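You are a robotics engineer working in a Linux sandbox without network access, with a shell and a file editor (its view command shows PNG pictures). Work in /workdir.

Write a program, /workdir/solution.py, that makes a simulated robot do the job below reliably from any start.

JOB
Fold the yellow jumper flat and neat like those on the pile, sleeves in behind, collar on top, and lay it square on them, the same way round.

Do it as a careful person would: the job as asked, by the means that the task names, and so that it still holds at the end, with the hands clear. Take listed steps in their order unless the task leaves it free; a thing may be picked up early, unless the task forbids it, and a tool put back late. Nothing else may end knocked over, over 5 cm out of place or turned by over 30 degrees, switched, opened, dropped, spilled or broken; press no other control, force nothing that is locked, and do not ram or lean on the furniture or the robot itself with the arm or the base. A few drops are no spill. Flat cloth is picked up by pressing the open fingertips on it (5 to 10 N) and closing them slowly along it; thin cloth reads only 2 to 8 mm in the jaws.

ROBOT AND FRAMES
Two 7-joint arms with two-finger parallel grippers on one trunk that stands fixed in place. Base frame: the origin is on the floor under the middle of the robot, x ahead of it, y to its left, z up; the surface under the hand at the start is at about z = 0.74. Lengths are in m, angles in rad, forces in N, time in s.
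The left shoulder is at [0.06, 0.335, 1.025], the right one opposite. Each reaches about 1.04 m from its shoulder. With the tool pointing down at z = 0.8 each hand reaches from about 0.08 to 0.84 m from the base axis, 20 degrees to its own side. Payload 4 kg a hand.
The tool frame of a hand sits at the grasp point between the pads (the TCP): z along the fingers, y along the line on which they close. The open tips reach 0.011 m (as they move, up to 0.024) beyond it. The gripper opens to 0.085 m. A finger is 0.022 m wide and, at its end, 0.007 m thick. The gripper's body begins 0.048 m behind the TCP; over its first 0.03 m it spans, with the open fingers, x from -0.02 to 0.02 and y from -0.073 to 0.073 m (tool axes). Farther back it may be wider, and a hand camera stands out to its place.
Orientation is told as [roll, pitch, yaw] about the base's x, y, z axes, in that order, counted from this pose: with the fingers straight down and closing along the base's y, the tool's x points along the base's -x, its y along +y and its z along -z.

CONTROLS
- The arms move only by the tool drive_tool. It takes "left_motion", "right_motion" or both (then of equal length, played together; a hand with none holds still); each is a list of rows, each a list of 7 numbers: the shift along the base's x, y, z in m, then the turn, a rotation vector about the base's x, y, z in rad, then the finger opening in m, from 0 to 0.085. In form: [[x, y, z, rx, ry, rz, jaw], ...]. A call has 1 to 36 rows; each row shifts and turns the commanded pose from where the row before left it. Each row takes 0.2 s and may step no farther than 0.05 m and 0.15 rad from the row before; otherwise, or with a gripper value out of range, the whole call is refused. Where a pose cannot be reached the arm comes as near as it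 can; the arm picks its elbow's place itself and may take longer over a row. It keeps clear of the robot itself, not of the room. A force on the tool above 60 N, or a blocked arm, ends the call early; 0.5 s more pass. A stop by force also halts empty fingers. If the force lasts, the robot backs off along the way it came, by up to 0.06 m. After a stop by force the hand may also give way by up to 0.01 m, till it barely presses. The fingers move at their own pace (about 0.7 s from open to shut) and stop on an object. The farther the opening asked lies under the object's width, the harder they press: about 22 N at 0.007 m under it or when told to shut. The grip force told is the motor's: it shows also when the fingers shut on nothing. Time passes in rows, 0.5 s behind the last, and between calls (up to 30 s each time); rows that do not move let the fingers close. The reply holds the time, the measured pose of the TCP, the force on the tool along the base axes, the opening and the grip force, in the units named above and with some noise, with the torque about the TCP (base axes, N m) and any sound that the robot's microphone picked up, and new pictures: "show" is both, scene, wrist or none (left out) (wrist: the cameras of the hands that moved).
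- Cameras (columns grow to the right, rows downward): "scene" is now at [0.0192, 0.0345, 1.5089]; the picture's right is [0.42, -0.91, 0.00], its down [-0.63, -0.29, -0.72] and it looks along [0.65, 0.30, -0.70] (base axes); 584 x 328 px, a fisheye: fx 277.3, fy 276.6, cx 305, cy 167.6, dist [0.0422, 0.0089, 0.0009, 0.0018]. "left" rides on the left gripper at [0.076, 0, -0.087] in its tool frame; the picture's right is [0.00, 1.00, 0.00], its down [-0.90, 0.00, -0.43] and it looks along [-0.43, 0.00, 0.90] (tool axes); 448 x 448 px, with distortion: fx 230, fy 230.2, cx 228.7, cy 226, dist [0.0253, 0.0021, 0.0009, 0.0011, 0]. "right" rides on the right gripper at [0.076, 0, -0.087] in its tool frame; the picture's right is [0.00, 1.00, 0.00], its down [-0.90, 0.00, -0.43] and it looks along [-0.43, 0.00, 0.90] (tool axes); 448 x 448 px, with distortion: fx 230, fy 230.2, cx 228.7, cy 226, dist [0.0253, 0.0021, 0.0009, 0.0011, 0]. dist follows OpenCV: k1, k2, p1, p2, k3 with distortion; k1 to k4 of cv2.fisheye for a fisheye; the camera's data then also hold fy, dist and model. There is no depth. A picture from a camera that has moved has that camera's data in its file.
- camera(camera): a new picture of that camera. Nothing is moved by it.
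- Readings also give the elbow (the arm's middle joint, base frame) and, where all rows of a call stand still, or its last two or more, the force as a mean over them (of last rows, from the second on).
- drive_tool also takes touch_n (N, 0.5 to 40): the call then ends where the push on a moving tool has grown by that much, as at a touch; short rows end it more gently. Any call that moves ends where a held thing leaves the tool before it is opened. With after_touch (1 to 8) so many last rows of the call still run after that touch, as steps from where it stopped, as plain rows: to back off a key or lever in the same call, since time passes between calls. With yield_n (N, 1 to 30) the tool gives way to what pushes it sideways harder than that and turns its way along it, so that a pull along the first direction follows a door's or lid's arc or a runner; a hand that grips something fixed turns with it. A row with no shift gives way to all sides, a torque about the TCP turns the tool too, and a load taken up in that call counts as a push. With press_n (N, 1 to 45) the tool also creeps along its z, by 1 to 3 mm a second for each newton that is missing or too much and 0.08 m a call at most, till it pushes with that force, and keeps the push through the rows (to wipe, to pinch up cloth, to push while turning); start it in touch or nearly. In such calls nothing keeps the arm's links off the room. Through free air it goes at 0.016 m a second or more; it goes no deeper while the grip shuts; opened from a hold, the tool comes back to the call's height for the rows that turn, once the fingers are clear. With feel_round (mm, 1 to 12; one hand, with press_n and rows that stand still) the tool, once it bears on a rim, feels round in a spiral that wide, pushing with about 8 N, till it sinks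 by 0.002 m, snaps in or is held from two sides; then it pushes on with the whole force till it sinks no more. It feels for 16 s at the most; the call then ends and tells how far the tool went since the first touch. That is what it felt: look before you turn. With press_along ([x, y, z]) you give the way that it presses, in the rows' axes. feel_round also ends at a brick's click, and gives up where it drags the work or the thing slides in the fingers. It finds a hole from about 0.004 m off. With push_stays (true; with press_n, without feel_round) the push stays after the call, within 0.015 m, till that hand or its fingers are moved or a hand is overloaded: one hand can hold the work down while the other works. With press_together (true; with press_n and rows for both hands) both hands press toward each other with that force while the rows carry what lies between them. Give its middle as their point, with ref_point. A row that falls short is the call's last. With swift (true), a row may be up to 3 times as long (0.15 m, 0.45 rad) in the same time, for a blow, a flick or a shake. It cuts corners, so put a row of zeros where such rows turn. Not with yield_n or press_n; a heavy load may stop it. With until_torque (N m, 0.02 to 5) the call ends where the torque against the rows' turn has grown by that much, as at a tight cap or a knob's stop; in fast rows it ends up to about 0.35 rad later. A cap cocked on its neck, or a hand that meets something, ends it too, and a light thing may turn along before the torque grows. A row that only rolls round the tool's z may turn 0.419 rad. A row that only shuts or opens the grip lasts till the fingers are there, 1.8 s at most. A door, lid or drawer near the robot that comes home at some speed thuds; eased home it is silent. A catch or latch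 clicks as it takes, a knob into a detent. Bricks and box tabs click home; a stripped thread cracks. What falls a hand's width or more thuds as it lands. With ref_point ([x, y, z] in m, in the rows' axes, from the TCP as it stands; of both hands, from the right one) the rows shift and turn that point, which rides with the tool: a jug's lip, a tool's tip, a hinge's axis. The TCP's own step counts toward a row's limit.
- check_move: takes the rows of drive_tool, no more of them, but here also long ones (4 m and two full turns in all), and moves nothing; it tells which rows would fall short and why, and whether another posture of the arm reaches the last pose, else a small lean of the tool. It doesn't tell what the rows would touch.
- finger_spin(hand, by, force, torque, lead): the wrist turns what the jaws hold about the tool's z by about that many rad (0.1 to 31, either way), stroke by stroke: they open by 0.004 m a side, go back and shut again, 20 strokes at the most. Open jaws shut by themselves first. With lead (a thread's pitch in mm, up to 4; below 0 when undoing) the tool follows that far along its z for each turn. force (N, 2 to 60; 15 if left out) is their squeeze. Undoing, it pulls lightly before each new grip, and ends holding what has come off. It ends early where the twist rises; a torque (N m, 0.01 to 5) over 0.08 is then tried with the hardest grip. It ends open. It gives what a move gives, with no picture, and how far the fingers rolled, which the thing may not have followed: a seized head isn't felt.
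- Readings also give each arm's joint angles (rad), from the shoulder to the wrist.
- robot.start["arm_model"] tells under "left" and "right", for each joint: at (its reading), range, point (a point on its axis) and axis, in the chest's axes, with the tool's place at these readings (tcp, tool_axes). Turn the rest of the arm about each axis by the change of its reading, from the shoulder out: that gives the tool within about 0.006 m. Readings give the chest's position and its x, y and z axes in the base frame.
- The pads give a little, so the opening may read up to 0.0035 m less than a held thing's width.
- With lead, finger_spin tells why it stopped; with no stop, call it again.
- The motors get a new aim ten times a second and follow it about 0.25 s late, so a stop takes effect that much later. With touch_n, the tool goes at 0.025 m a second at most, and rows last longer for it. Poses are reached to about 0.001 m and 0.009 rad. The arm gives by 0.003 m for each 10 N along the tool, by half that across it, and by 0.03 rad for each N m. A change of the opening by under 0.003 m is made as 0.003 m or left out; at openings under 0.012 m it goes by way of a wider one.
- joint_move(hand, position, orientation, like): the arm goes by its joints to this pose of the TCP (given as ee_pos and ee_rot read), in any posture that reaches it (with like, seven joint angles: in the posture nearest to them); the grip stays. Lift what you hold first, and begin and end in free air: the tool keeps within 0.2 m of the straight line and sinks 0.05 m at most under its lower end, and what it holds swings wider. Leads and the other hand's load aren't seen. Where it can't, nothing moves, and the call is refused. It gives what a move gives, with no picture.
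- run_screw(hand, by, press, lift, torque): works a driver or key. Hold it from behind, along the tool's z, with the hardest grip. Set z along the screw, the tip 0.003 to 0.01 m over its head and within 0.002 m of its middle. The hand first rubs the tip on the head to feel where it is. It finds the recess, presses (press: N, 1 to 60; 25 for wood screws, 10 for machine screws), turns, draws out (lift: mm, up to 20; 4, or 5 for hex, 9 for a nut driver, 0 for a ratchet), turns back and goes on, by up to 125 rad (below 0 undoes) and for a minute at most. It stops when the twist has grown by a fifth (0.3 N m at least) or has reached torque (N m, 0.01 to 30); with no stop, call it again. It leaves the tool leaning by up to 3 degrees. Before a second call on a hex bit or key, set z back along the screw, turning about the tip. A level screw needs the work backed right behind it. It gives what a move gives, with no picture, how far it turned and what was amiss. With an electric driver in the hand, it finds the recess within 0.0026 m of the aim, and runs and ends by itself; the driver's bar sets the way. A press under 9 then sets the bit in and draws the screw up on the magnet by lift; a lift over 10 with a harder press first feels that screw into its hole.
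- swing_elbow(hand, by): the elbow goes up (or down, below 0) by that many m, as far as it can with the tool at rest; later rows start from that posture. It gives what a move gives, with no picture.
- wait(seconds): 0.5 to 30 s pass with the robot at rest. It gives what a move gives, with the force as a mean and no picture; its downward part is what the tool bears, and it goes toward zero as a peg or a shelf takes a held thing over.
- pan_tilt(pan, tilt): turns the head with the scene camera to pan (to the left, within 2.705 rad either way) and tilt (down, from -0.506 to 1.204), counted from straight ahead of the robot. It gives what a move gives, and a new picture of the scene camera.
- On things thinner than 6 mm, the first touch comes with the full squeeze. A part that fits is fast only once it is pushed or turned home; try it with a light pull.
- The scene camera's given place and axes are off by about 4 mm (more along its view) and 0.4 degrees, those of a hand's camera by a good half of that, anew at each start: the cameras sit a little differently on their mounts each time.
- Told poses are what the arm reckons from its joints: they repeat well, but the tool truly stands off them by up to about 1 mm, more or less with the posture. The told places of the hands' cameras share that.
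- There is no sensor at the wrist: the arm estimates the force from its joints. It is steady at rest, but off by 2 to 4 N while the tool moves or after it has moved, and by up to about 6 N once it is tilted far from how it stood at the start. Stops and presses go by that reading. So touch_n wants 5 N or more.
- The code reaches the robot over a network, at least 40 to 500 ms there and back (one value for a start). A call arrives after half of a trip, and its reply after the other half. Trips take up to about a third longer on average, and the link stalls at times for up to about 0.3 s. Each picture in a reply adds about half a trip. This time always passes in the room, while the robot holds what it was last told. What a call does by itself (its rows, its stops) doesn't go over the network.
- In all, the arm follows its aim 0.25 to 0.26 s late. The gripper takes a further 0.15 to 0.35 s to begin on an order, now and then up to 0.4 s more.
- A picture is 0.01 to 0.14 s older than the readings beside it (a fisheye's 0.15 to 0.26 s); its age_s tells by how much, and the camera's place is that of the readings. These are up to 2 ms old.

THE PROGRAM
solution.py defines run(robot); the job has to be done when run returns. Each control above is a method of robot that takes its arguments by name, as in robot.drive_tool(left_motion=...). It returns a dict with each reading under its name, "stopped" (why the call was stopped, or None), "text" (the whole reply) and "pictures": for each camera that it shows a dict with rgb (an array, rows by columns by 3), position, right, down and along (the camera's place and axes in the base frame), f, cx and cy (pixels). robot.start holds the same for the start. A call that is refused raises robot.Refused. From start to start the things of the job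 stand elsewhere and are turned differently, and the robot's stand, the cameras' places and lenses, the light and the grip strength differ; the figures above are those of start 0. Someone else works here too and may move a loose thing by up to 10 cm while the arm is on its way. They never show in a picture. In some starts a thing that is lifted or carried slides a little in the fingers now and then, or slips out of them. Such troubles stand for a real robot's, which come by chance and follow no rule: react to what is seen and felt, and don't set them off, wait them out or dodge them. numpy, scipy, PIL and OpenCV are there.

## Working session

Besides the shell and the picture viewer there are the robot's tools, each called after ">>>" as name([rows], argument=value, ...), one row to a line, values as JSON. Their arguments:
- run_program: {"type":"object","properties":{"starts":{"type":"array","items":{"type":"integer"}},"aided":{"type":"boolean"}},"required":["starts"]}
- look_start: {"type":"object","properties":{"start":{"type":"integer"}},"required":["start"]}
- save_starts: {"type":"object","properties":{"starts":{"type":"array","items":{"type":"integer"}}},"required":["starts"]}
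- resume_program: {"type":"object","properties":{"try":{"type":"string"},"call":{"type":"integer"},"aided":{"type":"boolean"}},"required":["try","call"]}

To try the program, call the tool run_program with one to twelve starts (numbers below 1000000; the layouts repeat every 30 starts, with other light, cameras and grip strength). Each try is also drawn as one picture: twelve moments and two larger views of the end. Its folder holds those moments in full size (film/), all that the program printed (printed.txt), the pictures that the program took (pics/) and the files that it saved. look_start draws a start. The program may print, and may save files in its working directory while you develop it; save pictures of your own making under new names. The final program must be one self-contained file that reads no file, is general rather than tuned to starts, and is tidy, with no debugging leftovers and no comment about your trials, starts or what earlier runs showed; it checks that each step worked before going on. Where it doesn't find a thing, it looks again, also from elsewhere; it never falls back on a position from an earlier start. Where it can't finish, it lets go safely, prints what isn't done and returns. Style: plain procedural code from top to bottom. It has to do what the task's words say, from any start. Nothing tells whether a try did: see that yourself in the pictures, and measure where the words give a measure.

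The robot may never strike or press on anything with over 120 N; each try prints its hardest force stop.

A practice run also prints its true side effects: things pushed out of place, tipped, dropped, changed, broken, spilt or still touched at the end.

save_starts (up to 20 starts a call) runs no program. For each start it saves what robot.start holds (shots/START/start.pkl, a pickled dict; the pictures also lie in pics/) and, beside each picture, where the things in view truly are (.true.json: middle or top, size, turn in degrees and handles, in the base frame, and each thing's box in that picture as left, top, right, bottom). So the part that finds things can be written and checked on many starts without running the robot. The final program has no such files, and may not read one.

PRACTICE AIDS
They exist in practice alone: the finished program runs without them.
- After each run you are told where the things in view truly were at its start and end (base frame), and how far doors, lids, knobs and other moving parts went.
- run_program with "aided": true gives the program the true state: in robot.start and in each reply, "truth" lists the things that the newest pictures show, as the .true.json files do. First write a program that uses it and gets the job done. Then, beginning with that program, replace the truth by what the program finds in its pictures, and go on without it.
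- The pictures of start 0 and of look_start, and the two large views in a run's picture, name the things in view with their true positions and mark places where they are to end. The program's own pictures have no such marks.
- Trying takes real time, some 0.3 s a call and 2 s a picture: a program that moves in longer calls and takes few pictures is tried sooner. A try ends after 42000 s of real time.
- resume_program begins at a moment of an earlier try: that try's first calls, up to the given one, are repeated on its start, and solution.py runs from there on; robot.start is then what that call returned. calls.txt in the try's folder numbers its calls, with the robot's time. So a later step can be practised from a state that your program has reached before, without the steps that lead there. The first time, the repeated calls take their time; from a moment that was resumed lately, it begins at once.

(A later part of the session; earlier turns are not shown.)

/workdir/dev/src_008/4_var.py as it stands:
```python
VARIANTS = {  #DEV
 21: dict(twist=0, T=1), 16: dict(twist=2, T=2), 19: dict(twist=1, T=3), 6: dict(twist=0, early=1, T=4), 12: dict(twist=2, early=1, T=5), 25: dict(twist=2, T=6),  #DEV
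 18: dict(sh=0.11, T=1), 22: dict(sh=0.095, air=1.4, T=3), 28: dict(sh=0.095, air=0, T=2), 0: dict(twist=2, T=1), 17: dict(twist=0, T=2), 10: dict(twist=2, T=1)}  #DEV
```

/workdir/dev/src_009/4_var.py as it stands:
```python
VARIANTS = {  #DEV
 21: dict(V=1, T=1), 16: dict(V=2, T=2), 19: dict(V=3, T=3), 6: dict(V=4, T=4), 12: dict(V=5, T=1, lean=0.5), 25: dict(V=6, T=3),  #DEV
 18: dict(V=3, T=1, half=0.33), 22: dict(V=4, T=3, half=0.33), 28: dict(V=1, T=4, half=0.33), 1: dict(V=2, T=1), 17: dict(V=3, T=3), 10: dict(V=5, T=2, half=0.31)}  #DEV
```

```bash
cd /workdir; cat dev/src/3_steps.py dev/src/4_var.py
```

```text
# ---------------------------------------------------------------- handling cloth

def holds(hand):
    return job.reply[hand + "_finger_gap"] > 0.0008


def carry(ways, **options):
    """Move hands that hold cloth, and check that they still do."""
    reply = move(ways, **options)
    if not all(holds(hand) for hand in ways):
        raise Setback("the cloth has slipped from the fingers")
    return reply


def twist_of(hand):
    """How far the wrist is turned from its plain posture."""
    return wrap(yaw_of(job.turn[hand]) - azimuth(hand, job.position[hand]))


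def tips_over(point, z, turn):
    """Where the TCP stands, at height z, when the fingertips are over a point."""
    return at(point + turn.apply([0, 0, 0.021])[:2], z)


def tips_at(hand, point, height, yaw, tilt=UPRIGHT):
    """The waypoint at which the fingertips are at a height over a point, with room to open a little."""
    turn = attitude(hand, at(point - 0.024 * tilt, TABLE + height + 0.024), yaw, tilt)
    return tips_over(point, TABLE + height + finger_drop(turn, 0.024), turn), turn, None


def plan_grip(hand, point, line, opening, one_sided=True, tilt=UPRIGHT, yaw=None):
    """A pinch at a point that closes along a line.

    If it is one-sided, one finger stays on the point, and the other one starts
    farther along the line and sweeps the cloth up to it.
    """
    yaw = nearest_yaw(heading(line) + np.pi / 2, azimuth(hand, point) if yaw is None else yaw)
    turn = level_attitude(hand, at(point + one_sided * line * opening / 2, TABLE + 0.05), yaw, tilt - one_sided * 0.03 * line)
    closing = turn.apply([0, 1, 0])[:2]
    return SimpleNamespace(point=point, turn=turn, opening=opening, tilt=tilt, yaw=yaw,
                           sweep=one_sided * np.sign(closing @ line) * closing * opening / 2)


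def press_down(hands, force, idle):
    """Bring fingertips that touch, or nearly, to push with a force."""
    for _ in range(4):
        missing = {hand: force + idle[hand + "_force"][2] - job.reply[hand + "_force"][2] for hand in hands}
        if max(map(abs, missing.values())) < 2.2:
            break
        move({hand: [(job.position[hand] - [0, 0, GIVE * missing[hand]], None, None)] for hand in hands})


def work_fingers(grips, first, last):
    """Close or open pressed fingers along the cloth, between two shares of their grips' openings."""
    ways = {}
    for hand, grip in grips.items():
        # The tips reach out as they close, and they begin a row later than the arm.
        shares = np.linspace(first, last, 4)
        ways[hand] = [(job.position[hand] + at(grip.sweep * (shares[follow] - first), finger_reach(grip.opening * shares[follow])
                                               - finger_reach(grip.opening * first)), None, grip.opening * shares[lead])
                      for lead, follow in ((1, 0), (2, 1), (3, 2), (3, 3), (3, 3))]
    move(ways)


def pinch(cloth, grips):
    """Pinch up cloth by the planned grips, whose points are put right from a close picture."""
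    ways = {}
    for hand, grip in grips.items():
        above = tips_over(grip.point + grip.sweep, TABLE + 0.07, grip.turn)
        high = above + [0, 0, 0.07]
        halfway, yaw = (job.position[hand] + high) / 2, yaw_of(grip.turn)
        middle_yaw = azimuth(hand, halfway) + (twist_of(hand) + wrap(yaw - azimuth(hand, above))) / 2
        ways[hand] = [(halfway, attitude(hand, halfway, middle_yaw), grip.opening),
                      (high, grip.turn, None), (above, None, None)]
    idle = move(ways, show="wrist")
    for hand, grip in grips.items():
        grip.point = grip.point + shift_seen(idle["pictures"][hand], cloth, grip.point)
        z = TABLE + finger_drop(grip.turn, grip.opening) - PRESS * GIVE + 0.001
        ways[hand] = [(tips_over(grip.point + grip.sweep, z + gap, grip.turn), grip.turn, None) for gap in (0.015, 0, 0)]
    move(ways)
    press_down(grips, PRESS, idle)
    work_fingers(grips, 1, 0)
    move({hand: [(job.position[hand] + [0, 0, 0.008], None, None)] for hand in grips}, show=DEV.show)
    for hand in grips:
        if job.reply[hand + "_finger_force"] < 10 and job.reply[hand + "_finger_gap"] > 0.0045:
            move({hand: [(None, None, 0.003), (None, None, 0.0)]})
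    log("GRIP", *["%s %.1f lean %.2f yaw off %.2f" % (h[0], 1000 * job.reply[h + "_finger_gap"], np.linalg.norm(tilt_of(g.turn)), wrap(yaw_of(g.turn) - g.yaw)) for h, g in grips.items()])  #DEV
    if not all(holds(hand) for hand in grips):
        raise Setback("a pinch took no cloth")


def let_go(hands, opening=0.04, onward=None):
    """Open the fingers and take the hands up; moving onward first tips a standing pleat over."""
    ways = {}
    for hand in hands:
        point, height, turn = job.position[hand][:2], job.position[hand][2] - TABLE, job.turn[hand]
        ahead = onward[hand] if onward else np.zeros(2)
        ways[hand] = [(None, None, opening), (None, None, None), (None, None, None)]
        ways[hand] += [pose(hand, point + far * ahead, height + up, yaw_of(turn), tilt_of(turn))
                       for far, up in ((0.016, 0.004), (0.028, 0.014), (0.028, 0.05), (0.02, max(0.15 - height, 0.07)))]
    move(ways)


def page_turn(hand, grip, start, goal, floor, roll):
    """The waypoints that take a pinched edge from start over to goal, like a page.

    The hand rolls forward on the way, so that the edge falls the right way.
    """
    travel, yaw = goal - start, yaw_of(grip.turn)
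    way = []
    for angle in (0.6, 1.2, 1.8, 2.4, np.pi):
        share = (1 - np.cos(angle)) / 2
        way.append(tips_at(hand, start + share * travel, 0.005 + floor * share + 0.4 * np.linalg.norm(travel) * np.sin(angle),
                           yaw + 2 * share * wrap(grip.yaw - yaw), grip.tilt - roll * share * unit(travel)))
    return way


def turn_over(cloth, grips, travels, floor=0.0, roll=0.5):
    """Pinch edges, turn them over by their travels, and let them go."""
    pinch(cloth, grips)
    carry({hand: page_turn(hand, grip, grip.point, grip.point + travels[hand], floor, roll) for hand, grip in grips.items()},
          show=DEV.scene)
    let_go(list(grips), 0.022, {hand: unit(travel) for hand, travel in travels.items()})


def put_down():
    """After a setback: lower onto free table whatever is still held, and let go."""
    holding = [hand for hand in HANDS if job.opening[hand] == 0 and holds(hand)]
    high = sorted((hand for hand in holding if job.position[hand][2] > TABLE + 0.07), key=lambda h: -job.position[h][2])
    for hand in HANDS:
        if hand not in high[:1] and job.opening[hand] < WIDE_OPEN:
            let_go([hand], 0.03)
            move({hand: [parking(hand)]})
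    for hand in high[:1]:
        free = GRID[job.room > min(0.22, job.room.max() - 0.02)]
        point = free[np.argmin(np.linalg.norm(free - job.position[hand][:2], axis=1) + strain(hand, free))]
        here, yaw = job.position[hand][:2], azimuth(hand, point)
        move({hand: [pose(hand, here, 0.6, azimuth(hand, here)), pose(hand, point, 0.72, yaw), pose(hand, point, 0.09, yaw)]})
        let_go([hand], WIDE_OPEN)


# ---------------------------------------------------------------- opening the jumper

def pinch_end(cloth, hand, end, side):
    """Pinch across a narrow end, and note how the hand is turned to it."""
    tip, axis = end
    most = 0.9 * (distance(hand, tip) < 0.68)
    yaw = azimuth(hand, tip) + np.clip(wrap(heading(side * axis) - azimuth(hand, tip)), -most, most)
    pinch(cloth, {hand: plan_grip(hand, spot(end, 0, -0.02), left_of(axis), 0.056, False, yaw=yaw)})
    job.end_yaw[hand] = yaw_of(job.turn[hand]) - heading(axis)


def take_lowest_end(holder, side):
    """Let the jumper hang from one hand, trail its lowest end on the table and take that with the other.

    Returns whether it hung as long as it does from cuff to cuff.
    """
    taker = OTHER[holder]
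    trail = place_for_trail(taker)
    start, over = job.position[holder][:2], spot(trail, 0, 0.02)
    yaw = azimuth(holder, over)
    carry({holder: [pose(holder, start, 0.15, yaw_of(job.turn[holder])), pose(holder, (start + over) / 2, 0.32, yaw),
                    pose(holder, over, 0.45, yaw)]})
    for length in (0.72, 0.5):
        ahead = [spot(trail, 0, v) for v in (0.02, 0.02, 0.02, 0.04, 0.2, 0.34)]
        heights = length + np.array([-0.17, -0.06, 0.05, -0.01, -0.13, -0.26])
        way = [pose(holder, point, height, azimuth(holder, point)) for point, height in zip(ahead, heights)]
        carry({holder: way[:3]}, step=0.03)
        carry({holder: way[3:]})
        cloth = find_cloth([scene_picture()])
        u, v = local(trail, cloth.points) if cloth else np.ones((2, 1))
        v = v + (abs(u) > 0.15)
        log("trail", length, v.min())  #DEV
        if v.min() < 0.2:
            pinch_end(cloth, taker, end_of(cloth, cloth.points[np.argmin(v)]), side)
            return length > 0.7 and v.min() < 0.07
    raise Setback("the trailing end does not show")


def lay_by_cuffs(side, half=0.32):
    """Stretch the jumper between its cuffs and lay it down doubled, its top half underneath."""
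    place = job.place
    path = [(half - 0.1, 0.05, 0.42), (half, -0.08, 0.42), (half, -0.08, 0.335), (half, 0.14, 0.14), (half, 0.25, 0.06)]
    ways = {}
    for hand in HANDS:
        sign, here = side * SIGN[hand], job.position[hand]
        cuff = spot(place, sign * (half - 0.005), CUFF[1])
        along_sleeve = heading(cuff - spot(place, sign * ARMHOLE[0], ARMHOLE[1]))
        twist = np.clip(wrap(along_sleeve + job.end_yaw[hand] - azimuth(hand, cuff)), -2.0, 2.0)
        ways[hand] = [pose(hand, here[:2], max(here[2] - TABLE, 0.2), yaw_of(job.turn[hand]))]
        for (u, v, height), turn in zip(path, [(twist_of(hand) + twist) / 2] + [twist] * 4):
            point = spot(place, sign * u, v)
            ways[hand].append(pose(hand, point, height, azimuth(hand, point) + turn))
        ways[hand].append(tips_at(hand, cuff, 0.004, azimuth(hand, cuff) + twist))
    carry({hand: way[:3] for hand, way in ways.items()}, show=DEV.scene)
    carry({hand: way[3:] for hand, way in ways.items()})
    let_go(HANDS, 0.04)
    job.middle = spot(place, 0, 0.12)


def open_by_cuffs(cloth, hand, end, side):
    """Take one end, pass from lowest end to lowest end until both cuffs are held, and lay them out."""
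    job.place = place_for_folding(side)
    pinch_end(cloth, hand, end, side)
    for _ in range(3):
        if take_lowest_end(hand, side):
            return lay_by_cuffs(side)
        move({hand: [pose(hand, job.position[hand][:2], 0.12, yaw_of(job.turn[hand]))]})
        move({hand: [(None, None, WIDE_OPEN), parking(hand)]})
        hand = OTHER[hand]
    raise Setback("the cuffs were not found")


def pair_at(frame, u, v):
    """For each hand, the side of the frame on which it works when both work at u and v."""
    side = max((1, -1), key=lambda s: arm_gap(spot(frame, s * u, v), spot(frame, -s * u, v)))
    return {hand: side * SIGN[hand] for hand in HANDS}


def plan_edge_grips(frame, points, line, opening, one_sided=True):
    """Two pinches side by side that close along a frame's axis, tipped just enough to keep the hands apart."""
    inward = {hand: -np.sign(local(frame, point)[0]) * left_of(frame[1]) for hand, point in points.items()}
    yaws = {hand: nearest_yaw(heading(inward[hand]), azimuth(hand, points[hand])) for hand in HANDS}
    facing = all(toward(yaws[hand]) @ inward[hand] > 0 for hand in HANDS)
    lean = max(0.2 + 0.03 * facing - np.linalg.norm(points["left"] - points["right"]) - 0.02, 0.01) / 0.26
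    return {hand: plan_grip(hand, points[hand], line, opening, one_sided, lean * inward[hand]) for hand in HANDS}


def open_out(cloth, hem, length):
    """Turn the lower half of the doubled jumper over, so that it lies at full length."""
    sides = pair_at(hem, 0.1, 0)
    points = {hand: spot(hem, side * 0.106, -0.026) for hand, side in sides.items()}
    travels = {hand: spot(hem, side * 0.111, -2 * length) - points[hand] for hand, side in sides.items()}
    turn_over(cloth, plan_edge_grips(hem, points, hem[1], 0.038), travels, roll=0.3)


def lay_out():
    """Bring the jumper to lie flat and face down with its sleeves out.  Returns its map and its frame."""
    side = 1 if job.pile[1] @ unit(job.pile[0]) > 0 else -1
    for _ in range(5):
        try:
            cloth = look()
            hem = find_hem(cloth)
            if hem is not None:
                body, length = find_body(cloth, hem)
                face_up = cloth.white.sum() * CELL ** 2 > 0.002
                log("body", body, length, "white", cloth.white.sum() * CELL ** 2)  #DEV
                spread = all(find_cuff(cloth, (spot(hem, 0, -0.06), -hem[1]) if length < 0.26 else body, s) for s in (1, -1))
                if spread and not face_up and length > 0.3:
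                    return cloth, body, length
                if spread and not face_up and 0.14 < length < 0.26:
                    open_out(cloth, hem, length)
                    continue
            end = find_tip(cloth)
            open_by_cuffs(cloth, "left" if end[0][1] > cloth.points[:, 1].mean() else "right", end, side)
        except Setback as setback:
            print(setback); log("SETBACK", setback)
            put_down()
    raise Setback("the jumper does not lie flat")


# ---------------------------------------------------------------- folding

def work_on(jumper, step, *arguments):
    """Do a step on the flat jumper, again if its pinch misses, and map the jumper after it."""
    for _ in range(3):
        try:
            step(jumper, *arguments)
            done = True
        except Setback as setback:
            print(setback); log("SETBACK", setback)
            put_down()
            done = False
        cloth = look(0.42)
        jumper.body, jumper.cloth = follow_body(jumper.body, jumper.cloth, cloth), cloth
        if done:
            return
    raise Setback("a fold did not work")


def half_widths(jumper, side, levels):
    return np.array([edge_along(jumper.cloth, spot(jumper.body, 0, v), side * left_of(jumper.body[1])) for v in levels])


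def fold_line(v):
    """Half the width of the folded body at v; the hem is tucked in a little farther."""
    return np.interp(v, [0.1, LENGTH], DEV.V.get("fold", [FOLDED_HALF - 0.002, FOLDED_HALF - 0.008]))


def effort(hand, grip):
    """How hard it is for a hand to make a grip well."""
    return np.linalg.norm(tilt_of(grip.turn)) + 1.5 * abs(wrap(yaw_of(grip.turn) - grip.yaw)) + 0.1 * distance(hand, grip.point)


def plan_flaps(jumper, side, levels):
    """The grips and travels that fold a side in at one or two levels at once; None if no two hands can."""
    outward, options = side * left_of(jumper.body[1]), []
    for hands in (HANDS, HANDS[::-1]):
        grips, travels = {}, {}
        for hand, v, edge in zip(hands, levels, half_widths(jumper, side, levels)):
            u = min(edge, CHEST_HALF) - (0.022 if edge < CHEST_HALF + 0.02 else 0.028)
            grips[hand] = plan_grip(hand, spot(jumper.body, side * u, v), outward, 0.036)
            travels[hand] = -2 * max(u - fold_line(v), 0.01) * outward
        ways = {hand: [(at(grip.point + grip.sweep, TABLE + 0.03), grip.turn)]
                + page_turn(hand, grip, grip.point, grip.point + travels[hand], 0, DEV.V.get("roll", 0.5)) for hand, grip in grips.items()}
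        room = min(clearance(dict(zip(ways, poses))) for poses in zip(*ways.values())) if len(grips) == 2 else 1
        cost = max(effort(hand, grip) for hand, grip in grips.items())
        log("flaps", side, levels, hands, "room", room, "effort", cost)  #DEV
        if len(grips) == 1 or room > 0.14 and cost < 0.6:
            options.append((cost, grips, travels))
    return min(options, key=lambda option: option[0])[1:] if options else None


def fold_flaps(jumper, side, levels):
    plan = plan_flaps(jumper, side, levels)
    if plan is None:
        raise Setback("the hands cannot fold this side together")
    turn_over(jumper.cloth, *plan, floor=0.001, roll=DEV.V.get("roll", 0.5))


def trim_side(jumper, side, first, most):
    """Fold in, from v = first down, where a side is still too wide."""
    levels = np.arange(first, jumper.length - 0.02, 0.01)
    for _ in range(most):
        excess = half_widths(jumper, side, levels) - FOLDED_HALF
        log("side", side, 1000 * (excess[::2] + FOLDED_HALF))  #DEV
        if excess.max() < 0.014:
            return
        widest = np.average(levels, weights=np.maximum(excess - excess.max() + 0.012, 0))
        work_on(jumper, fold_flaps, side, [min(widest, jumper.length - DEV.V.get("hem", 0.035))])


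def cuff_of(jumper, side):
    cuff = find_cuff(jumper.cloth, jumper.body, side)
    if cuff is None:
        raise Setback("a cuff does not show")
    return spot(cuff, 0, -0.03), cuff[1]


def flip_sleeve(jumper, side):
    """Turn a sleeve over at its root, and lay it taut down and across the back."""
    point, axis = cuff_of(jumper, side)
    root = (spot(jumper.body, side * (2 * fold_line(0) - SHOULDER_POINT[0]), SHOULDER_POINT[1]), jumper.body[1])
    length, across = jumper.sleeves[side], 0.075
    u, v = local(root, point)
    v = np.clip(v, 0.12, 0.7 * length)
    radius, down = np.sqrt((length - 0.015) ** 2 - v ** 2), np.sqrt(length ** 2 - across ** 2)
    path = [(radius * np.cos(angle), v, 0.9 * radius * np.sin(angle)) for angle in (0.6, 1.2, 1.8, 2.35)]
    path += [(-1.5 * across, down - 0.04, 0.06), (-across, down, 0.007)]
    goal = spot(root, -side * across, down)
    ahead = unit(goal - root[0])
    swing = wrap(heading(ahead) - heading(-axis))
    grips = {hand: plan_grip(hand, point, axis, 0.044, yaw=azimuth(hand, goal) - swing / 2) for hand in HANDS}
    hand = min(HANDS, key=lambda h: effort(h, grips[h]) + strain(h, goal))
    log("sleeve", side, length, local(jumper.body, point), hand, swing)  #DEV
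    pinch(jumper.cloth, {hand: grips[hand]})
    yaw = yaw_of(job.turn[hand])
    carry({hand: [tips_at(hand, spot(root, side * u, v), height, yaw + share * swing, -0.4 * share ** 2 * ahead)
                  for (u, v, height), share in zip(path, (0.1, 0.25, 0.4, 0.6, 0.85, 1))]}, show=DEV.scene)
    let_go([hand], 0.024, {hand: ahead})


def fold_sides(jumper):
    """Fold both sides and the sleeves onto the back, to the width of the pile."""
    jumper.sleeves = {side: np.linalg.norm(cuff_of(jumper, side)[0] - spot(jumper.body, side * SHOULDER_POINT[0], SHOULDER_POINT[1]))
                      for side in (1, -1)}
    for side in (1, -1):
        levels = [ARMHOLE[1], jumper.length - 0.035]
        work_on(jumper, fold_flaps, side, levels if DEV.V.get("pair", 1) and plan_flaps(jumper, side, levels) else levels[:1])
        trim_side(jumper, side, 0.23, 2)
    for side in (1, -1):
        work_on(jumper, flip_sleeve, side)
    for side in (1, -1):
        trim_side(jumper, side, 0.06, 1)


def fold_in_half(jumper):
    """Draw the body near by its shoulders and bring them over onto the hem."""
    cloth, body = jumper.cloth, jumper.body
    middle, axis = (spot(body, 0, LENGTH / 2), body[1]), body[1]
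    top, hem = (np.median([edge_along(cloth, spot(middle, u, 0), s * axis) for u in (-0.04, 0, 0.04)]) for s in (-1, 1))
    corners = [edge_along(cloth, spot(middle, 0, hem - 0.025), s * left_of(axis)) for s in (1, -1)]
    off_middle, sides = np.clip((corners[0] - corners[1]) / 2, -0.01, 0.01), pair_at(body, 0.06, 0)
    points, goals, u = {}, {}, DEV.V.get("u", 0.06)
    for hand, side in sides.items():
        v = 0.026 - edge_along(cloth, spot(middle, side * u, 0), -axis)
        points[hand], goals[hand] = spot(middle, side * u, v), spot(middle, off_middle + side * (u + 0.004), hem - top - v + 0.006)
    grips, roll = plan_edge_grips(body, points, -axis, 0.038), DEV.V.get("roll", 0.5)

    def trouble(draw):
        crease = spot(middle, np.array([-0.08, 0.08]), -draw)
        return 0.3 * draw + 100 * np.maximum(0.05 - lookup(job.room, crease), 0).sum() + sum(
            shortfall(hand, at(point - draw * axis, TABLE + 0.04), grips[hand].tilt + tilt * axis)
            for hand in HANDS for point, tilt in ((points[hand], 0), (goals[hand], -roll)))

    draw = min(np.arange(0, 0.2, 0.02), key=trouble) * DEV.V.get("draw", 1)
    log("top", top, "hem", hem, corners, "draw", draw)  #DEV
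    pinch(cloth, grips)
    ways = {}
    for hand, grip in grips.items():
        start = grip.point - draw * axis
        ways[hand] = [tips_at(hand, start, 0.012, yaw_of(grip.turn), grip.tilt)]
        ways[hand] += page_turn(hand, grip, start, start + goals[hand] - points[hand], 0.006, roll)
    carry(ways, show=DEV.scene)
    let_go(HANDS, 0.024, {hand: axis for hand in HANDS})
    job.middle = spot(middle, 0, hem / 2 - draw)


def measure_packet(cloth, axis):
    """The frame of the packet's middle, and its width and length."""
    middle, sides, angle = cv2.minAreaRect(cloth.points.astype(np.float32))
    turn = wrap(4 * (np.radians(angle) - heading(axis))) / 4
    frame = (np.array(middle), toward(heading(axis) + turn))
    size = np.ptp(local(frame, cloth.points), axis=1)
    log("packet", frame, size, "fill", len(cloth.points) * CELL ** 2 / size.prod())  #DEV
    return frame, size


def lay_on_pile(cloth, axis):
    """Take the packet by its collar end, through all layers, and lay it on the pile."""
    packet, size = measure_packet(cloth, axis)
    kind, axis, sides = DEV.V.get("T", 4), packet[1], pair_at(packet, 0.06, 0.08)
    outward = {hand: side * left_of(axis) for hand, side in sides.items()}
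    if kind == 2:
        points = {hand: spot(packet, side * 0.058, edge_along(cloth, spot(packet, side * 0.058, 0), axis) - 0.042)
                  for hand, side in sides.items()}
        grips = plan_edge_grips(packet, points, axis, 0.04)
        pinch(cloth, grips)
    else:
        grips, v = {}, size[1] / 2 - 0.045
        for hand in HANDS:
            edge = spot(packet, 0, v) + edge_along(cloth, spot(packet, 0, v), outward[hand]) * outward[hand]
            if kind == 4:
                grips[hand] = plan_grip(hand, edge - 0.02 * outward[hand], outward[hand], 0.042, False, -0.14 * outward[hand])
            else:
                grips[hand] = plan_grip(hand, edge - 0.035 * outward[hand], outward[hand], 0.034)
        if kind == 4:
            pinch(cloth, grips)
        else:
            first = max(HANDS, key=lambda hand: effort(hand, grips[hand]))
            for hand in (first, OTHER[first]):
                pinch(cloth, {hand: grips[hand]})
                grips[hand].tilt = -(0.45 if hand == first else 0.2) * outward[hand]
                carry({hand: [tips_at(hand, grips[hand].point, 0.004, yaw_of(job.turn[hand]), grips[hand].tilt)]})
            for hand in HANDS:
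                grips[hand].tilt = -0.28 * outward[hand]
    turn, height = wrap(heading(job.pile[1]) - heading(axis)), PILE_TOP - TABLE
    ways = {}
    for hand, grip in grips.items():
        u, v = local(packet, grip.point)
        u += sides[hand] * 0.002
        yaw, drop = yaw_of(job.turn[hand]), v + size[1] / 2
        path = [(packet, v - 0.03, 0.065, 0.3), (packet, v - 0.08, height + drop + 0.04, 0.7), (job.pile, -0.08, height + drop + 0.04, 0.7),
                (job.pile, -0.075, height + drop, 0.7), (job.pile, v - 0.045, height + 0.07, 0.45), (job.pile, v, height + 0.006, 0.0)]
        ways[hand] = []
        for frame, along, up, pitch in path:
            turned = turn * (frame is job.pile)
            tilt = Rotation.from_euler("z", turned).apply(at(grip.tilt + axis * pitch * (kind != 2), 0))[:2]
            ways[hand].append(tips_at(hand, spot(frame, u, along), up, yaw + turned, tilt))
        grip.sweep = Rotation.from_euler("z", turn).apply(at(grip.sweep, 0))[:2]
    idle = carry({hand: way[:3] for hand, way in ways.items()}, show=DEV.scene)
    carry({hand: way[3:] for hand, way in ways.items()}, show=DEV.show)
    if DEV.V.get("spread", 1):
        move({hand: [(job.position[hand] - [0, 0, 0.005], None, None)] for hand in HANDS})
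        press_down(HANDS, 4.0, idle)
        work_fingers(grips, 0, 0.85)
        move({hand: [(job.position[hand] + [0, 0, up], None, None) for up in (0.03, 0.08)] for hand in HANDS})
    else:
        let_go(HANDS, 0.035)


def run(robot):
    job.robot, job.position, job.turn, job.end_yaw = robot, {}, {}, {}
    job.opening = {hand: WIDE_OPEN for hand in HANDS}
    take_readings(robot.start)
    job.middle = (job.position["left"][:2] + job.position["right"][:2]) / 2
    DEV.V = variant(robot); DEV.show, DEV.scene = "wrist", "scene"; log(DEV.V)  #DEV
    survey()
    try:
        cloth, body, length = lay_out()
        jumper = SimpleNamespace(cloth=cloth, body=body, length=length)
        fold_sides(jumper)
        work_on(jumper, fold_in_half)
        cloth = look(0.3, TABLE + 0.012)
        measure_pile(job.pile[0])
        lay_on_pile(cloth, jumper.body[1])
    except Setback as setback:
        print(setback); log("SETBACK", setback)
        put_down()
    park()
    picture_from_above(job.pile[0], 0.3)
    park()
    print("real", round(time.time() - DEV.t0))  #DEV


VARIANTS = {  #DEV
 21: dict(T=2), 16: dict(T=4), 19: dict(T=5), 6: dict(T=2, pair=0), 12: dict(T=4, pair=0, spread=0), 25: dict(T=5, pair=0, hem=0.06),  #DEV
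 18: dict(T=2, draw=0, spread=0), 22: dict(T=5, roll=0.0, pair=0), 1: dict(T=4, roll=0.8), 17: dict(T=5), 27: dict(T=2), 11: dict(T=4)}  #DEV
```

```bash
cd /workdir; cat dev/z.py; echo ------; cat dev/build.py; echo -----; cat dev/mock.py; echo ------; cat dev/hooks.py; echo -----; cat dev/m.py; echo ----; cat dev/tops.py; ls runs/011_start16
```

```text
#!/usr/bin/env python3
# z.py out run cols half px start:n ... : zoomed top views, turned into the body frame, with a 5 cm grid of ticks
import sys,glob,re,cv2,numpy as np; sys.path.insert(0,'/workdir/dev'); import cam
out,run,cols,half,px=sys.argv[1],sys.argv[2],int(sys.argv[3]),float(sys.argv[4]),int(sys.argv[5]); ims=[]
for a in sys.argv[6:]:
    s,n,*o=a.split(':'); d=f'runs/{run}_start{s}'; p=cam.load(glob.glob(f'{d}/{int(n):03d}_*.png')[0]); log=open(d+'/log.txt').read()
    num=lambda l:np.array([float(x) for x in re.findall(r'-?\d+\.\d*',l)])
    if o and o[0]=='p': b=num([l for l in log.split('\n') if l.startswith('pile')][-1]); c=b[:2]; z=.805; v0=0
    else:
        head=log[:log.index('pic %03d_'%int(n))+600]; b=num([l for l in head.split('\n') if l.startswith('body')][-1]); v0=float(o[0]) if o else .18; c=b[:2]+v0*b[2:4]; z=.746+.008*(v0>.2)
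    ax=b[2:4]; lf=np.array([-ax[1],ax[0]]); t=np.linspace(half,-half,px); V,U=np.meshgrid(t,t,indexing='ij'); P=c+V[...,None]*ax+U[...,None]*lf
    uv=cam.project(p,np.dstack([P,V*0+z])).astype(np.float32); im=cv2.remap(p['rgb'],uv[...,0],uv[...,1],cv2.INTER_CUBIC)[...,::-1].copy()
    im=cv2.convertScaleAbs(im,alpha=140/max(np.median(im[...,1]),60)); k=lambda x:int((half-x)/2/half*(px-1))
    for x in np.arange(-.4,.41,.05): cv2.line(im,(k(x),px-1),(k(x),px-(14 if abs(x)<.01 else 6)),(255,255,255),1); cv2.line(im,(0,k(x-v0)),(14 if abs(x)<.01 else 6,k(x-v0)),(255,255,255),1)
    for x in (-.092,.092):
        for y in range(0,px,12): cv2.line(im,(k(x),y),(k(x),y+2),(255,0,0),1)
    cv2.putText(im,s+' '+n,(16,12),0,.45,(0,0,255),1); ims.append(im)
ims+=[ims[0]*0]*(-len(ims)%cols); cv2.imwrite(out,np.vstack([np.hstack(ims[i:i+cols]) for i in range(0,len(ims),cols)]))
------
import sys,glob,re
src=''.join(open(f).read() for f in sorted(glob.glob('/workdir/dev/src/[1-9]_*.py')))
if len(sys.argv)>1 and sys.argv[1]=='final':
    src=''.join(l for l in src.splitlines(True) if not l.rstrip().endswith('#DEV'))
else:
    src=src.replace('job = SimpleNamespace()\n','job = SimpleNamespace()\n'+open('/workdir/dev/src/0_dev.py').read(),1)
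open(sys.argv[2] if len(sys.argv)>2 else '/workdir/solution.py','w').write(src)
-----
# kinematic mock with a drawn scene: finds plain bugs and unreachable rows
import sys,os,pickle,glob,json,traceback; sys.path.insert(0,'/workdir/dev'); os.makedirs('/tmp/mock',exist_ok=True); os.chdir('/tmp/mock')
import sol; from sol import *
sol.keep=lambda *a:None; sol.draw=lambda *a:None
class R:
    class Refused(Exception): pass
    def __init__(s,i):
        s.start=pickle.load(open(f'/workdir/shots/{i}/start.pkl','rb'))
        t=json.load(open(glob.glob(f'/workdir/shots/{i}/pics/*scene.true.json')[0])); t=t['things'] if isinstance(t,dict) else t
        h=[x for x in t if x['name']=='yellow jumper'][0]; p=max([x for x in t if 'folded' in x['name']],key=lambda x:x['centre'][2])
        s.pile=(np.array(p['centre'][:2]),toward(np.radians(p['yaw']+90))); find_table([s.start['pictures']['scene']]); P=GRID[job.table]; s.lo,s.hi=P.min(0),P.max(0)
        if s.hi[1]-s.lo[1]<1.1: s.hi[1]=s.lo[1]+1.2
        s.p={k:np.array(s.start[k+'_ee_pos']) for k in HANDS}; s.q={k:Rotation.from_euler('xyz',s.start[k+'_ee_rot']) for k in HANDS}; s.g={k:.085 for k in HANDS}
        s.scene=dict(s.start['pictures']['scene']); s.t=0; s.worst={}; s.near={}; s.awake=0
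        f=(np.array(h['centre'][:2]),s.pile[1]); s.shape(f,[(.09,.09),(-.07,.09),(-.07,.08),(-.15,.08),(-.15,.03),(-.07,.03),(-.07,-.09),(.09,-.09)])
    def shape(s,f,pts): s.poly=np.array([spot(f,*q) for q in pts])
    def sym(s,f,pts): s.shape(f,pts+[(-u,v) for u,v in pts[::-1]])
    def render(s,pic):
        H,W=pic['rgb'].shape[:2]; x,y=np.meshgrid((np.arange(W)-pic['cx'])/pic['f'],(np.arange(H)-pic['cy'])/pic['fy']); r=np.hypot(x,y)+1e-9
        if pic['model']=='fisheye':
            t=r/(1+.042*r*r); t=r/(1+.042*t*t+.009*t**4); d=np.stack([x/r*np.sin(t),y/r*np.sin(t),np.cos(t)],-1)
        else: k=1+pic['dist'][0]*r*r*.95; d=np.stack([x/k,y/k,x*0+1],-1)
        d=d@np.array([pic['right'],pic['down'],pic['along']]); hit=lambda z:pic['position'][:2]+d[...,:2]*((z-pic['position'][2])/np.minimum(d[...,2],-1e-3))[...,None]
        im=np.full((H,W,3),40,np.uint8); P=hit(TABLE); im[((P>s.lo)&(P<s.hi)).all(-1)]=(85,130,105)
        m=np.zeros(GRID.shape[:2],np.uint8); cv2.fillPoly(m,[((s.poly-CORNER)/CELL)[:,::-1].round().astype(np.int32)],1); im[lookup(m,hit(TABLE+.004))>0]=(175,130,50)
        for z in (.745,.76,.775,.791):
            u,v=local(s.pile,hit(z)); im[np.maximum(abs(u),abs(v))<.084]=(175,130,50)
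        im[(abs(u)<.084)&((abs(abs(v+.015)-.026)<.003)|(abs(v+.015)/.019+abs(u%.031-.0155)/.014<1))]=(225,210,180)
        for k in HANDS:
            if s.g[k]==0 and s.p[k][2]>1.4:
                a=project(pic,np.array([s.p[k]-[0,0,.3],s.p[k]-[0,0,.7]])).astype(int); cv2.line(im,tuple(a[0].tolist()),tuple(a[1].tolist()),(175,130,50),12)
        return dict(pic,rgb=im)
    def pic(s,c):
        if c=='scene': return s.render(s.scene)
        T=s.q[c].as_matrix()@np.diag([-1,1,-1.]); return s.render(dict(s.start['pictures'][c],position=s.p[c]+T@[.076,0,-.087],right=T@[0,1,0],down=T@unit([-.9,0,-.43]),along=T@unit([-.43,0,.9])))
    def reply(s,cams=()):
        r=dict(stopped=None,text='',time_s=s.t,pictures={c:s.pic(c) for c in cams})
        for k in HANDS: r.update({k+'_ee_pos':s.p[k].tolist(),k+'_ee_rot':s.q[k].as_euler('xyz').tolist(),k+'_force':[0,0,8*(s.p[k][2]<.775)],k+'_finger_gap':max(s.g[k],.003),k+'_finger_force':20,k+'_joint angles':[0,.5,0,1.3,0,1.3,0]})
        return r
    def balls(s,k):
        T=s.q[k].as_matrix()@np.diag([-1,1,-1.]); w=.042+s.g[k]*.36
        B=np.array([[0,0,.012,.012],[0,w-.02,-.06,.024],[0,.02-w,-.06,.024],[0,0,-.1,.045],[.076,.028,-.097,.02],[.076,-.028,-.097,.02]]+[[0,0,-z,.047] for z in (.16,.22,.28,.31)])
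        P=s.p[k]+B[:,:3]@T.T; w=P[-1]-SHOULDER[k]; d=np.linalg.norm(w); el=np.arcsin(w[2]/d)-np.arccos(np.clip((d*d+.314**2-.42**2)/(2*d*.314),-1,1))
        f=np.r_[unit(w[:2])*np.cos(el),np.sin(el)]; return np.r_[P,P[-1]-np.outer([.08,.16,.24,.31],f)],np.r_[B[:,3],[.05]*4],d
    def drive_tool(s,show='none',**kw):
        M={k:kw[k+'_motion'] for k in HANDS if k+'_motion' in kw}; n=len(next(iter(M.values()))); assert 1<=n<=36; c=caller(3)
        if 0 in s.g.values(): s.awake+=n*.2+.8
        for i in range(n):
            for k in M:
                r=np.array(M[k][i]); assert np.linalg.norm(r[:3])<=(.15 if kw.get('swift') else .05) and np.linalg.norm(r[3:6])<=(.45 if kw.get('swift') else .15) and 0<=r[6]<=.085,r
                s.p[k]=s.p[k]+r[:3]; s.q[k]=Rotation.from_rotvec(r[3:6])*s.q[k]; s.g[k]=r[6]
            A,B=s.balls('left'),s.balls('right'); gap=(np.linalg.norm(A[0][:,None]-B[0],axis=-1)-A[1][:,None]-B[1]).min()
            if gap<.012: s.near[c+' arms']=min(s.near.get(c+' arms',1),round(gap,3))
            for k,(P,rad,d) in zip(HANDS,(A,B)):
                if d>.728: s.worst[c]=max(s.worst.get(c,0),round(d,3))
                u,v=local(s.pile,P[:,:2]); g=(np.hypot(np.hypot(np.maximum(abs(u)-.1,0),np.maximum(abs(v)-.1,0)),np.maximum(P[:,2]-.791,0))-rad)[c.startswith('lay_on_pile'):].min()
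                if g<.005: s.near[c+' pile']=min(s.near.get(c+' pile',1),round(g,3))
                g=(P[1:,2]-rad[1:]).min()-TABLE
                if g<.005: s.near[c+' table']=min(s.near.get(c+' table',1),round(g,3))
        s.t+=n*.2+.5; return s.reply({'none':[],'wrist':list(M),'scene':['scene']}[show] if c in('pinch','look','measure_pile','picture_from_above') or show=='wrist' else [])
    def joint_move(s,hand,position,orientation,like): s.p[hand]=np.array(position); s.q[hand]=Rotation.from_euler('xyz',orientation); return s.reply()
    def pan_tilt(s,pan,tilt):
        a=np.r_[toward(pan)*np.cos(tilt),-np.sin(tilt)]; r=np.r_[-left_of(toward(pan)),0]; s.scene.update(along=a,right=r,down=np.cross(a,r)); return s.reply()
    def camera(s,camera): return dict(pictures={camera:s.pic(camera)})
def caller(k):
    f=sys._getframe(k-1)
    while f.f_code.co_name in('move','carry','<dictcomp>','<listcomp>'): f=f.f_back
    n=f.f_code.co_name
    while f.f_code.co_name in('pinch','turn_over','let_go','pinch_end','work_fingers','press_down'): f=f.f_back
    return n if n==f.f_code.co_name else f.f_code.co_name+'.'+n
def after(name,fn):
    if not hasattr(sol,name): return
    old=getattr(sol,name)
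    def new(*a,**k): r=old(*a,**k); fn(r,*a); return r
    setattr(sol,name,new)
L={}
exec(open('/workdir/dev/hooks.py').read())
for i in map(int,sys.argv[1:]):
    open('log.txt','w'); rb=R(i)
    try: sol.run(rb)
    except Exception: traceback.print_exc()
    print(i,'t',round(rb.t),'held',round(rb.awake),'far',{k:float(v) for k,v in rb.worst.items()},'near',{k:float(v) for k,v in rb.near.items()})
------
def _trail(r,*a): L.update(trail=r); rb.sym(r,[(.022,-.04),(.05,.2),(.05,.3)])
after('place_for_trail',_trail)
after('place_for_folding',lambda r,*a:L.update(body=r))
after('lay_by_cuffs',lambda r,*a:rb.sym(L['body'],[(.125,-.045),(.135,.045),(.335,.275),(.3,.3),(.14,.165)]))
BODY=[(.125,.365),(.145,.15),(.3,.28),(.335,.255),(.128,.04),(.047,0)]
ZF=[(.08,.365),(.085,.17),(.27,.22),(.29,.19),(.085,.07),(.08,.02),(.047,0)]
ST=[(.08,.365),(.085,.17),(.08,.02),(.047,0)]
def both(): rb.shape(L['body'],L[1]+[(-u,v) for u,v in L[-1][::-1]])
def _oo(r,*a): L[1]=L[-1]=BODY; both()
after('open_out',_oo)
def _ff(r,j,side,lv): L[side]=ZF if lv[-1]>.2 else [(.12,.365)]+ZF[1:]; both()
after('fold_flaps',_ff)
def _fs(r,j,side): L[side]=ST; both()
after('flip_sleeve',_fs)
after('fold_in_half',lambda r,*a:rb.sym((job.middle,L['body'][1]),[(.08,.09),(.085,-.09)]))
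-----
#!/usr/bin/env python3
# montage: m.py out cols scale files...
import sys,cv2,numpy as np,os
out,cols,sc=sys.argv[1],int(sys.argv[2]),float(sys.argv[3])
ims=[]
for f in sys.argv[4:]:
    im=cv2.imread(f); im=cv2.resize(im,None,fx=sc,fy=sc,interpolation=cv2.INTER_CUBIC if sc>1 else cv2.INTER_AREA)
    p=f.split('/'); cv2.putText(im,(p[1] if len(p)>2 else '')+' '+p[-1][:-4],(3,14),0,0.45,(0,0,255),1); ims.append(im)
H=max(i.shape[0] for i in ims);W=max(i.shape[1] for i in ims)
ims=[cv2.copyMakeBorder(i,0,H-i.shape[0],0,W-i.shape[1],0) for i in ims]
ims+=[ims[0]*0]*(-len(ims)%cols)
cv2.imwrite(out,np.vstack([np.hstack(ims[i:i+cols]) for i in range(0,len(ims),cols)]))
----
#!/usr/bin/env python3
# tops.py out run starts [half=0.3] [px=200] [first:last]: top views from the looks, one row per start
import sys,glob,cv2,numpy as np; sys.path.insert(0,'/workdir/dev'); import cam
out,run,starts=sys.argv[1:4]; half=float(sys.argv[4]) if len(sys.argv)>4 else .3; px=int(sys.argv[5]) if len(sys.argv)>5 else 200
sl=slice(*[int(x) if x else None for x in sys.argv[6].split(':')]) if len(sys.argv)>6 else slice(None)
rows=[]
for s in starts.split(','):
    ims=[]
    for f in sorted(glob.glob(f'runs/{run}_start{s}/*_cloth.npz'))[sl]:
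        n=f.split('/')[-1][:3]; g=glob.glob(f'runs/{run}_start{s}/{n}_*.png')
        if not g: continue
        p=cam.load(g[0]); m=np.load(f)['mask']; P=np.argwhere(m)*.002+[.1,-.9]; c=(P.min(0)+P.max(0))/2
        im=cam.ortho(p,.745,c[0]-half,c[0]+half,c[1]-half,c[1]+half,2*half/px)[:px,:px,::-1].copy()
        im=cv2.convertScaleAbs(im,alpha=150/max(np.median(im[...,1]),60)*.9); cv2.putText(im,s+' '+n,(2,11),0,.4,(0,0,255),1); ims.append(im)
    if ims: rows.append(np.hstack(ims))
W=max(r.shape[1] for r in rows); cols=max(1,1900//W); rows=[cv2.copyMakeBorder(r,0,0,0,W-r.shape[1],0) for r in rows]; rows+=[rows[0]*0]*(-len(rows)%cols)
cv2.imwrite(out,np.vstack([np.hstack(rows[i:i+cols]) for i in range(0,len(rows),cols)]))
001_survey_scene.json
001_survey_scene.png
002_measure_pile_right.json
002_measure_pile_right.png
003_look_scene.json
003_look_scene.png
004_measure_pile_right.json
004_measure_pile_right.png
005_cloth.npz
005_look_right.json
005_look_right.png
006_pinch_right.json
006_pinch_right.png
007_pinch_right.json
007_pinch_right.png
008_take_lowest_end_scene.json
008_take_lowest_end_scene.png
009_pinch_left.json
009_pinch_left.png
010_pinch_left.json
010_pinch_left.png
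011_lay_by_cuffs_scene.json
011_lay_by_cuffs_scene.png
012_look_scene.json
012_look_scene.png
013_measure_pile_right.json
013_measure_pile_right.png
014_cloth.npz
014_look_left.json
014_look_left.png
015_pinch_right.json
015_pinch_right.png
016_pinch_left.json
016_pinch_left.png
017_pinch_right.json
017_pinch_right.png
018_pinch_left.json
018_pinch_left.png
019_turn_over_scene.json
019_turn_over_scene.png
020_look_scene.json
020_look_scene.png
021_cloth.npz
021_look_left.json
021_look_left.png
022_pinch_left.json
022_pinch_left.png
023_pinch_left.json
023_pinch_left.png
024_turn_over_scene.json
024_turn_over_scene.png
025_look_scene.json
025_look_scene.png
026_cloth.npz
026_look_right.json
026_look_right.png
027_pinch_left.json
027_pinch_left.png
028_pinch_left.json
028_pinch_left.png
029_turn_over_scene.json
029_turn_over_scene.png
030_look_scene.json
030_look_scene.png
031_cloth.npz
031_look_right.json
031_look_right.png
032_pinch_right.json
032_pinch_right.png
033_pinch_right.json
033_pinch_right.png
034_turn_over_scene.json
034_turn_over_scene.png
035_look_scene.json
035_look_scene.png
036_cloth.npz
036_look_right.json
036_look_right.png
037_pinch_right.json
037_pinch_right.png
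038_pinch_right.json
038_pinch_right.png
039_turn_over_scene.json
039_turn_over_scene.png
040_look_scene.json
040_look_scene.png
041_cloth.npz
041_look_right.json
041_look_right.png
042_pinch_left.json
042_pinch_left.png
043_pinch_left.json
043_pinch_left.png
044_flip_sleeve_scene.json
044_flip_sleeve_scene.png
045_look_scene.json
045_look_scene.png
046_cloth.npz
046_look_right.json
046_look_right.png
047_pinch_right.json
047_pinch_right.png
048_pinch_right.json
048_pinch_right.png
049_flip_sleeve_scene.json
049_flip_sleeve_scene.png
050_look_scene.json
050_look_scene.png
051_cloth.npz
051_look_left.json
051_look_left.png
052_pinch_right.json
052_pinch_right.png
053_pinch_left.json
053_pinch_left.png
054_pinch_right.json
054_pinch_right.png
055_pinch_left.json
055_pinch_left.png
056_fold_in_half_scene.json
056_fold_in_half_scene.png
057_look_scene.json
057_look_scene.png
058_cloth.npz
058_look_right.json
058_look_right.png
059_look_scene.json
059_look_scene.png
060_cloth.npz
060_look_right.json
060_look_right.png
061_measure_pile_right.json
061_measure_pile_right.png
062_pinch_right.json
062_pinch_right.png
063_pinch_left.json
063_pinch_left.png
064_pinch_right.json
064_pinch_right.png
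065_pinch_left.json
065_pinch_left.png
066_lay_on_pile_scene.json
066_lay_on_pile_scene.png
067_lay_on_pile_right.json
067_lay_on_pile_right.png
068_lay_on_pile_left.json
068_lay_on_pile_left.png
069_run_right.json
069_run_right.png
calls.txt
film
film.png
log.txt
pics
printed.txt
solution.py
```

```bash
cd /workdir; python3 dev/z.py dev/o.png 011 7 0.26 270 21:19 21:24 21:29 21:34 21:39 21:44 21:49 16:21 16:26 16:31 16:36 16:41 16:46 16:51 19:19 19:24 19:29 19:34 19:39 19:44 19:49 6:19 6:24 6:29 6:34 6:39 6:44 6:49 12:19 12:24 12:29 12:34 12:39 12:44 12:49 25:19 25:24 25:29 25:34 25:39 25:44 25:49; python3 dev/z.py dev/a.png 011 7 0.26 270 18:19 18:24 18:29 18:34 18:39 18:44 18:49 22:19 22:24 22:29 22:34 22:39 22:44 22:49 1:19 1:24 1:29 1:34 1:39 1:44 1:49 27:19 27:24 27:29 27:34 27:39 27:44 27:49 11:19 11:24 11:29 11:34 11:39 11:44 11:49 17:19 17:26 17:33 17:38 17:43 17:50:0.27 17:52:0.27
```

```text
(no output)
```

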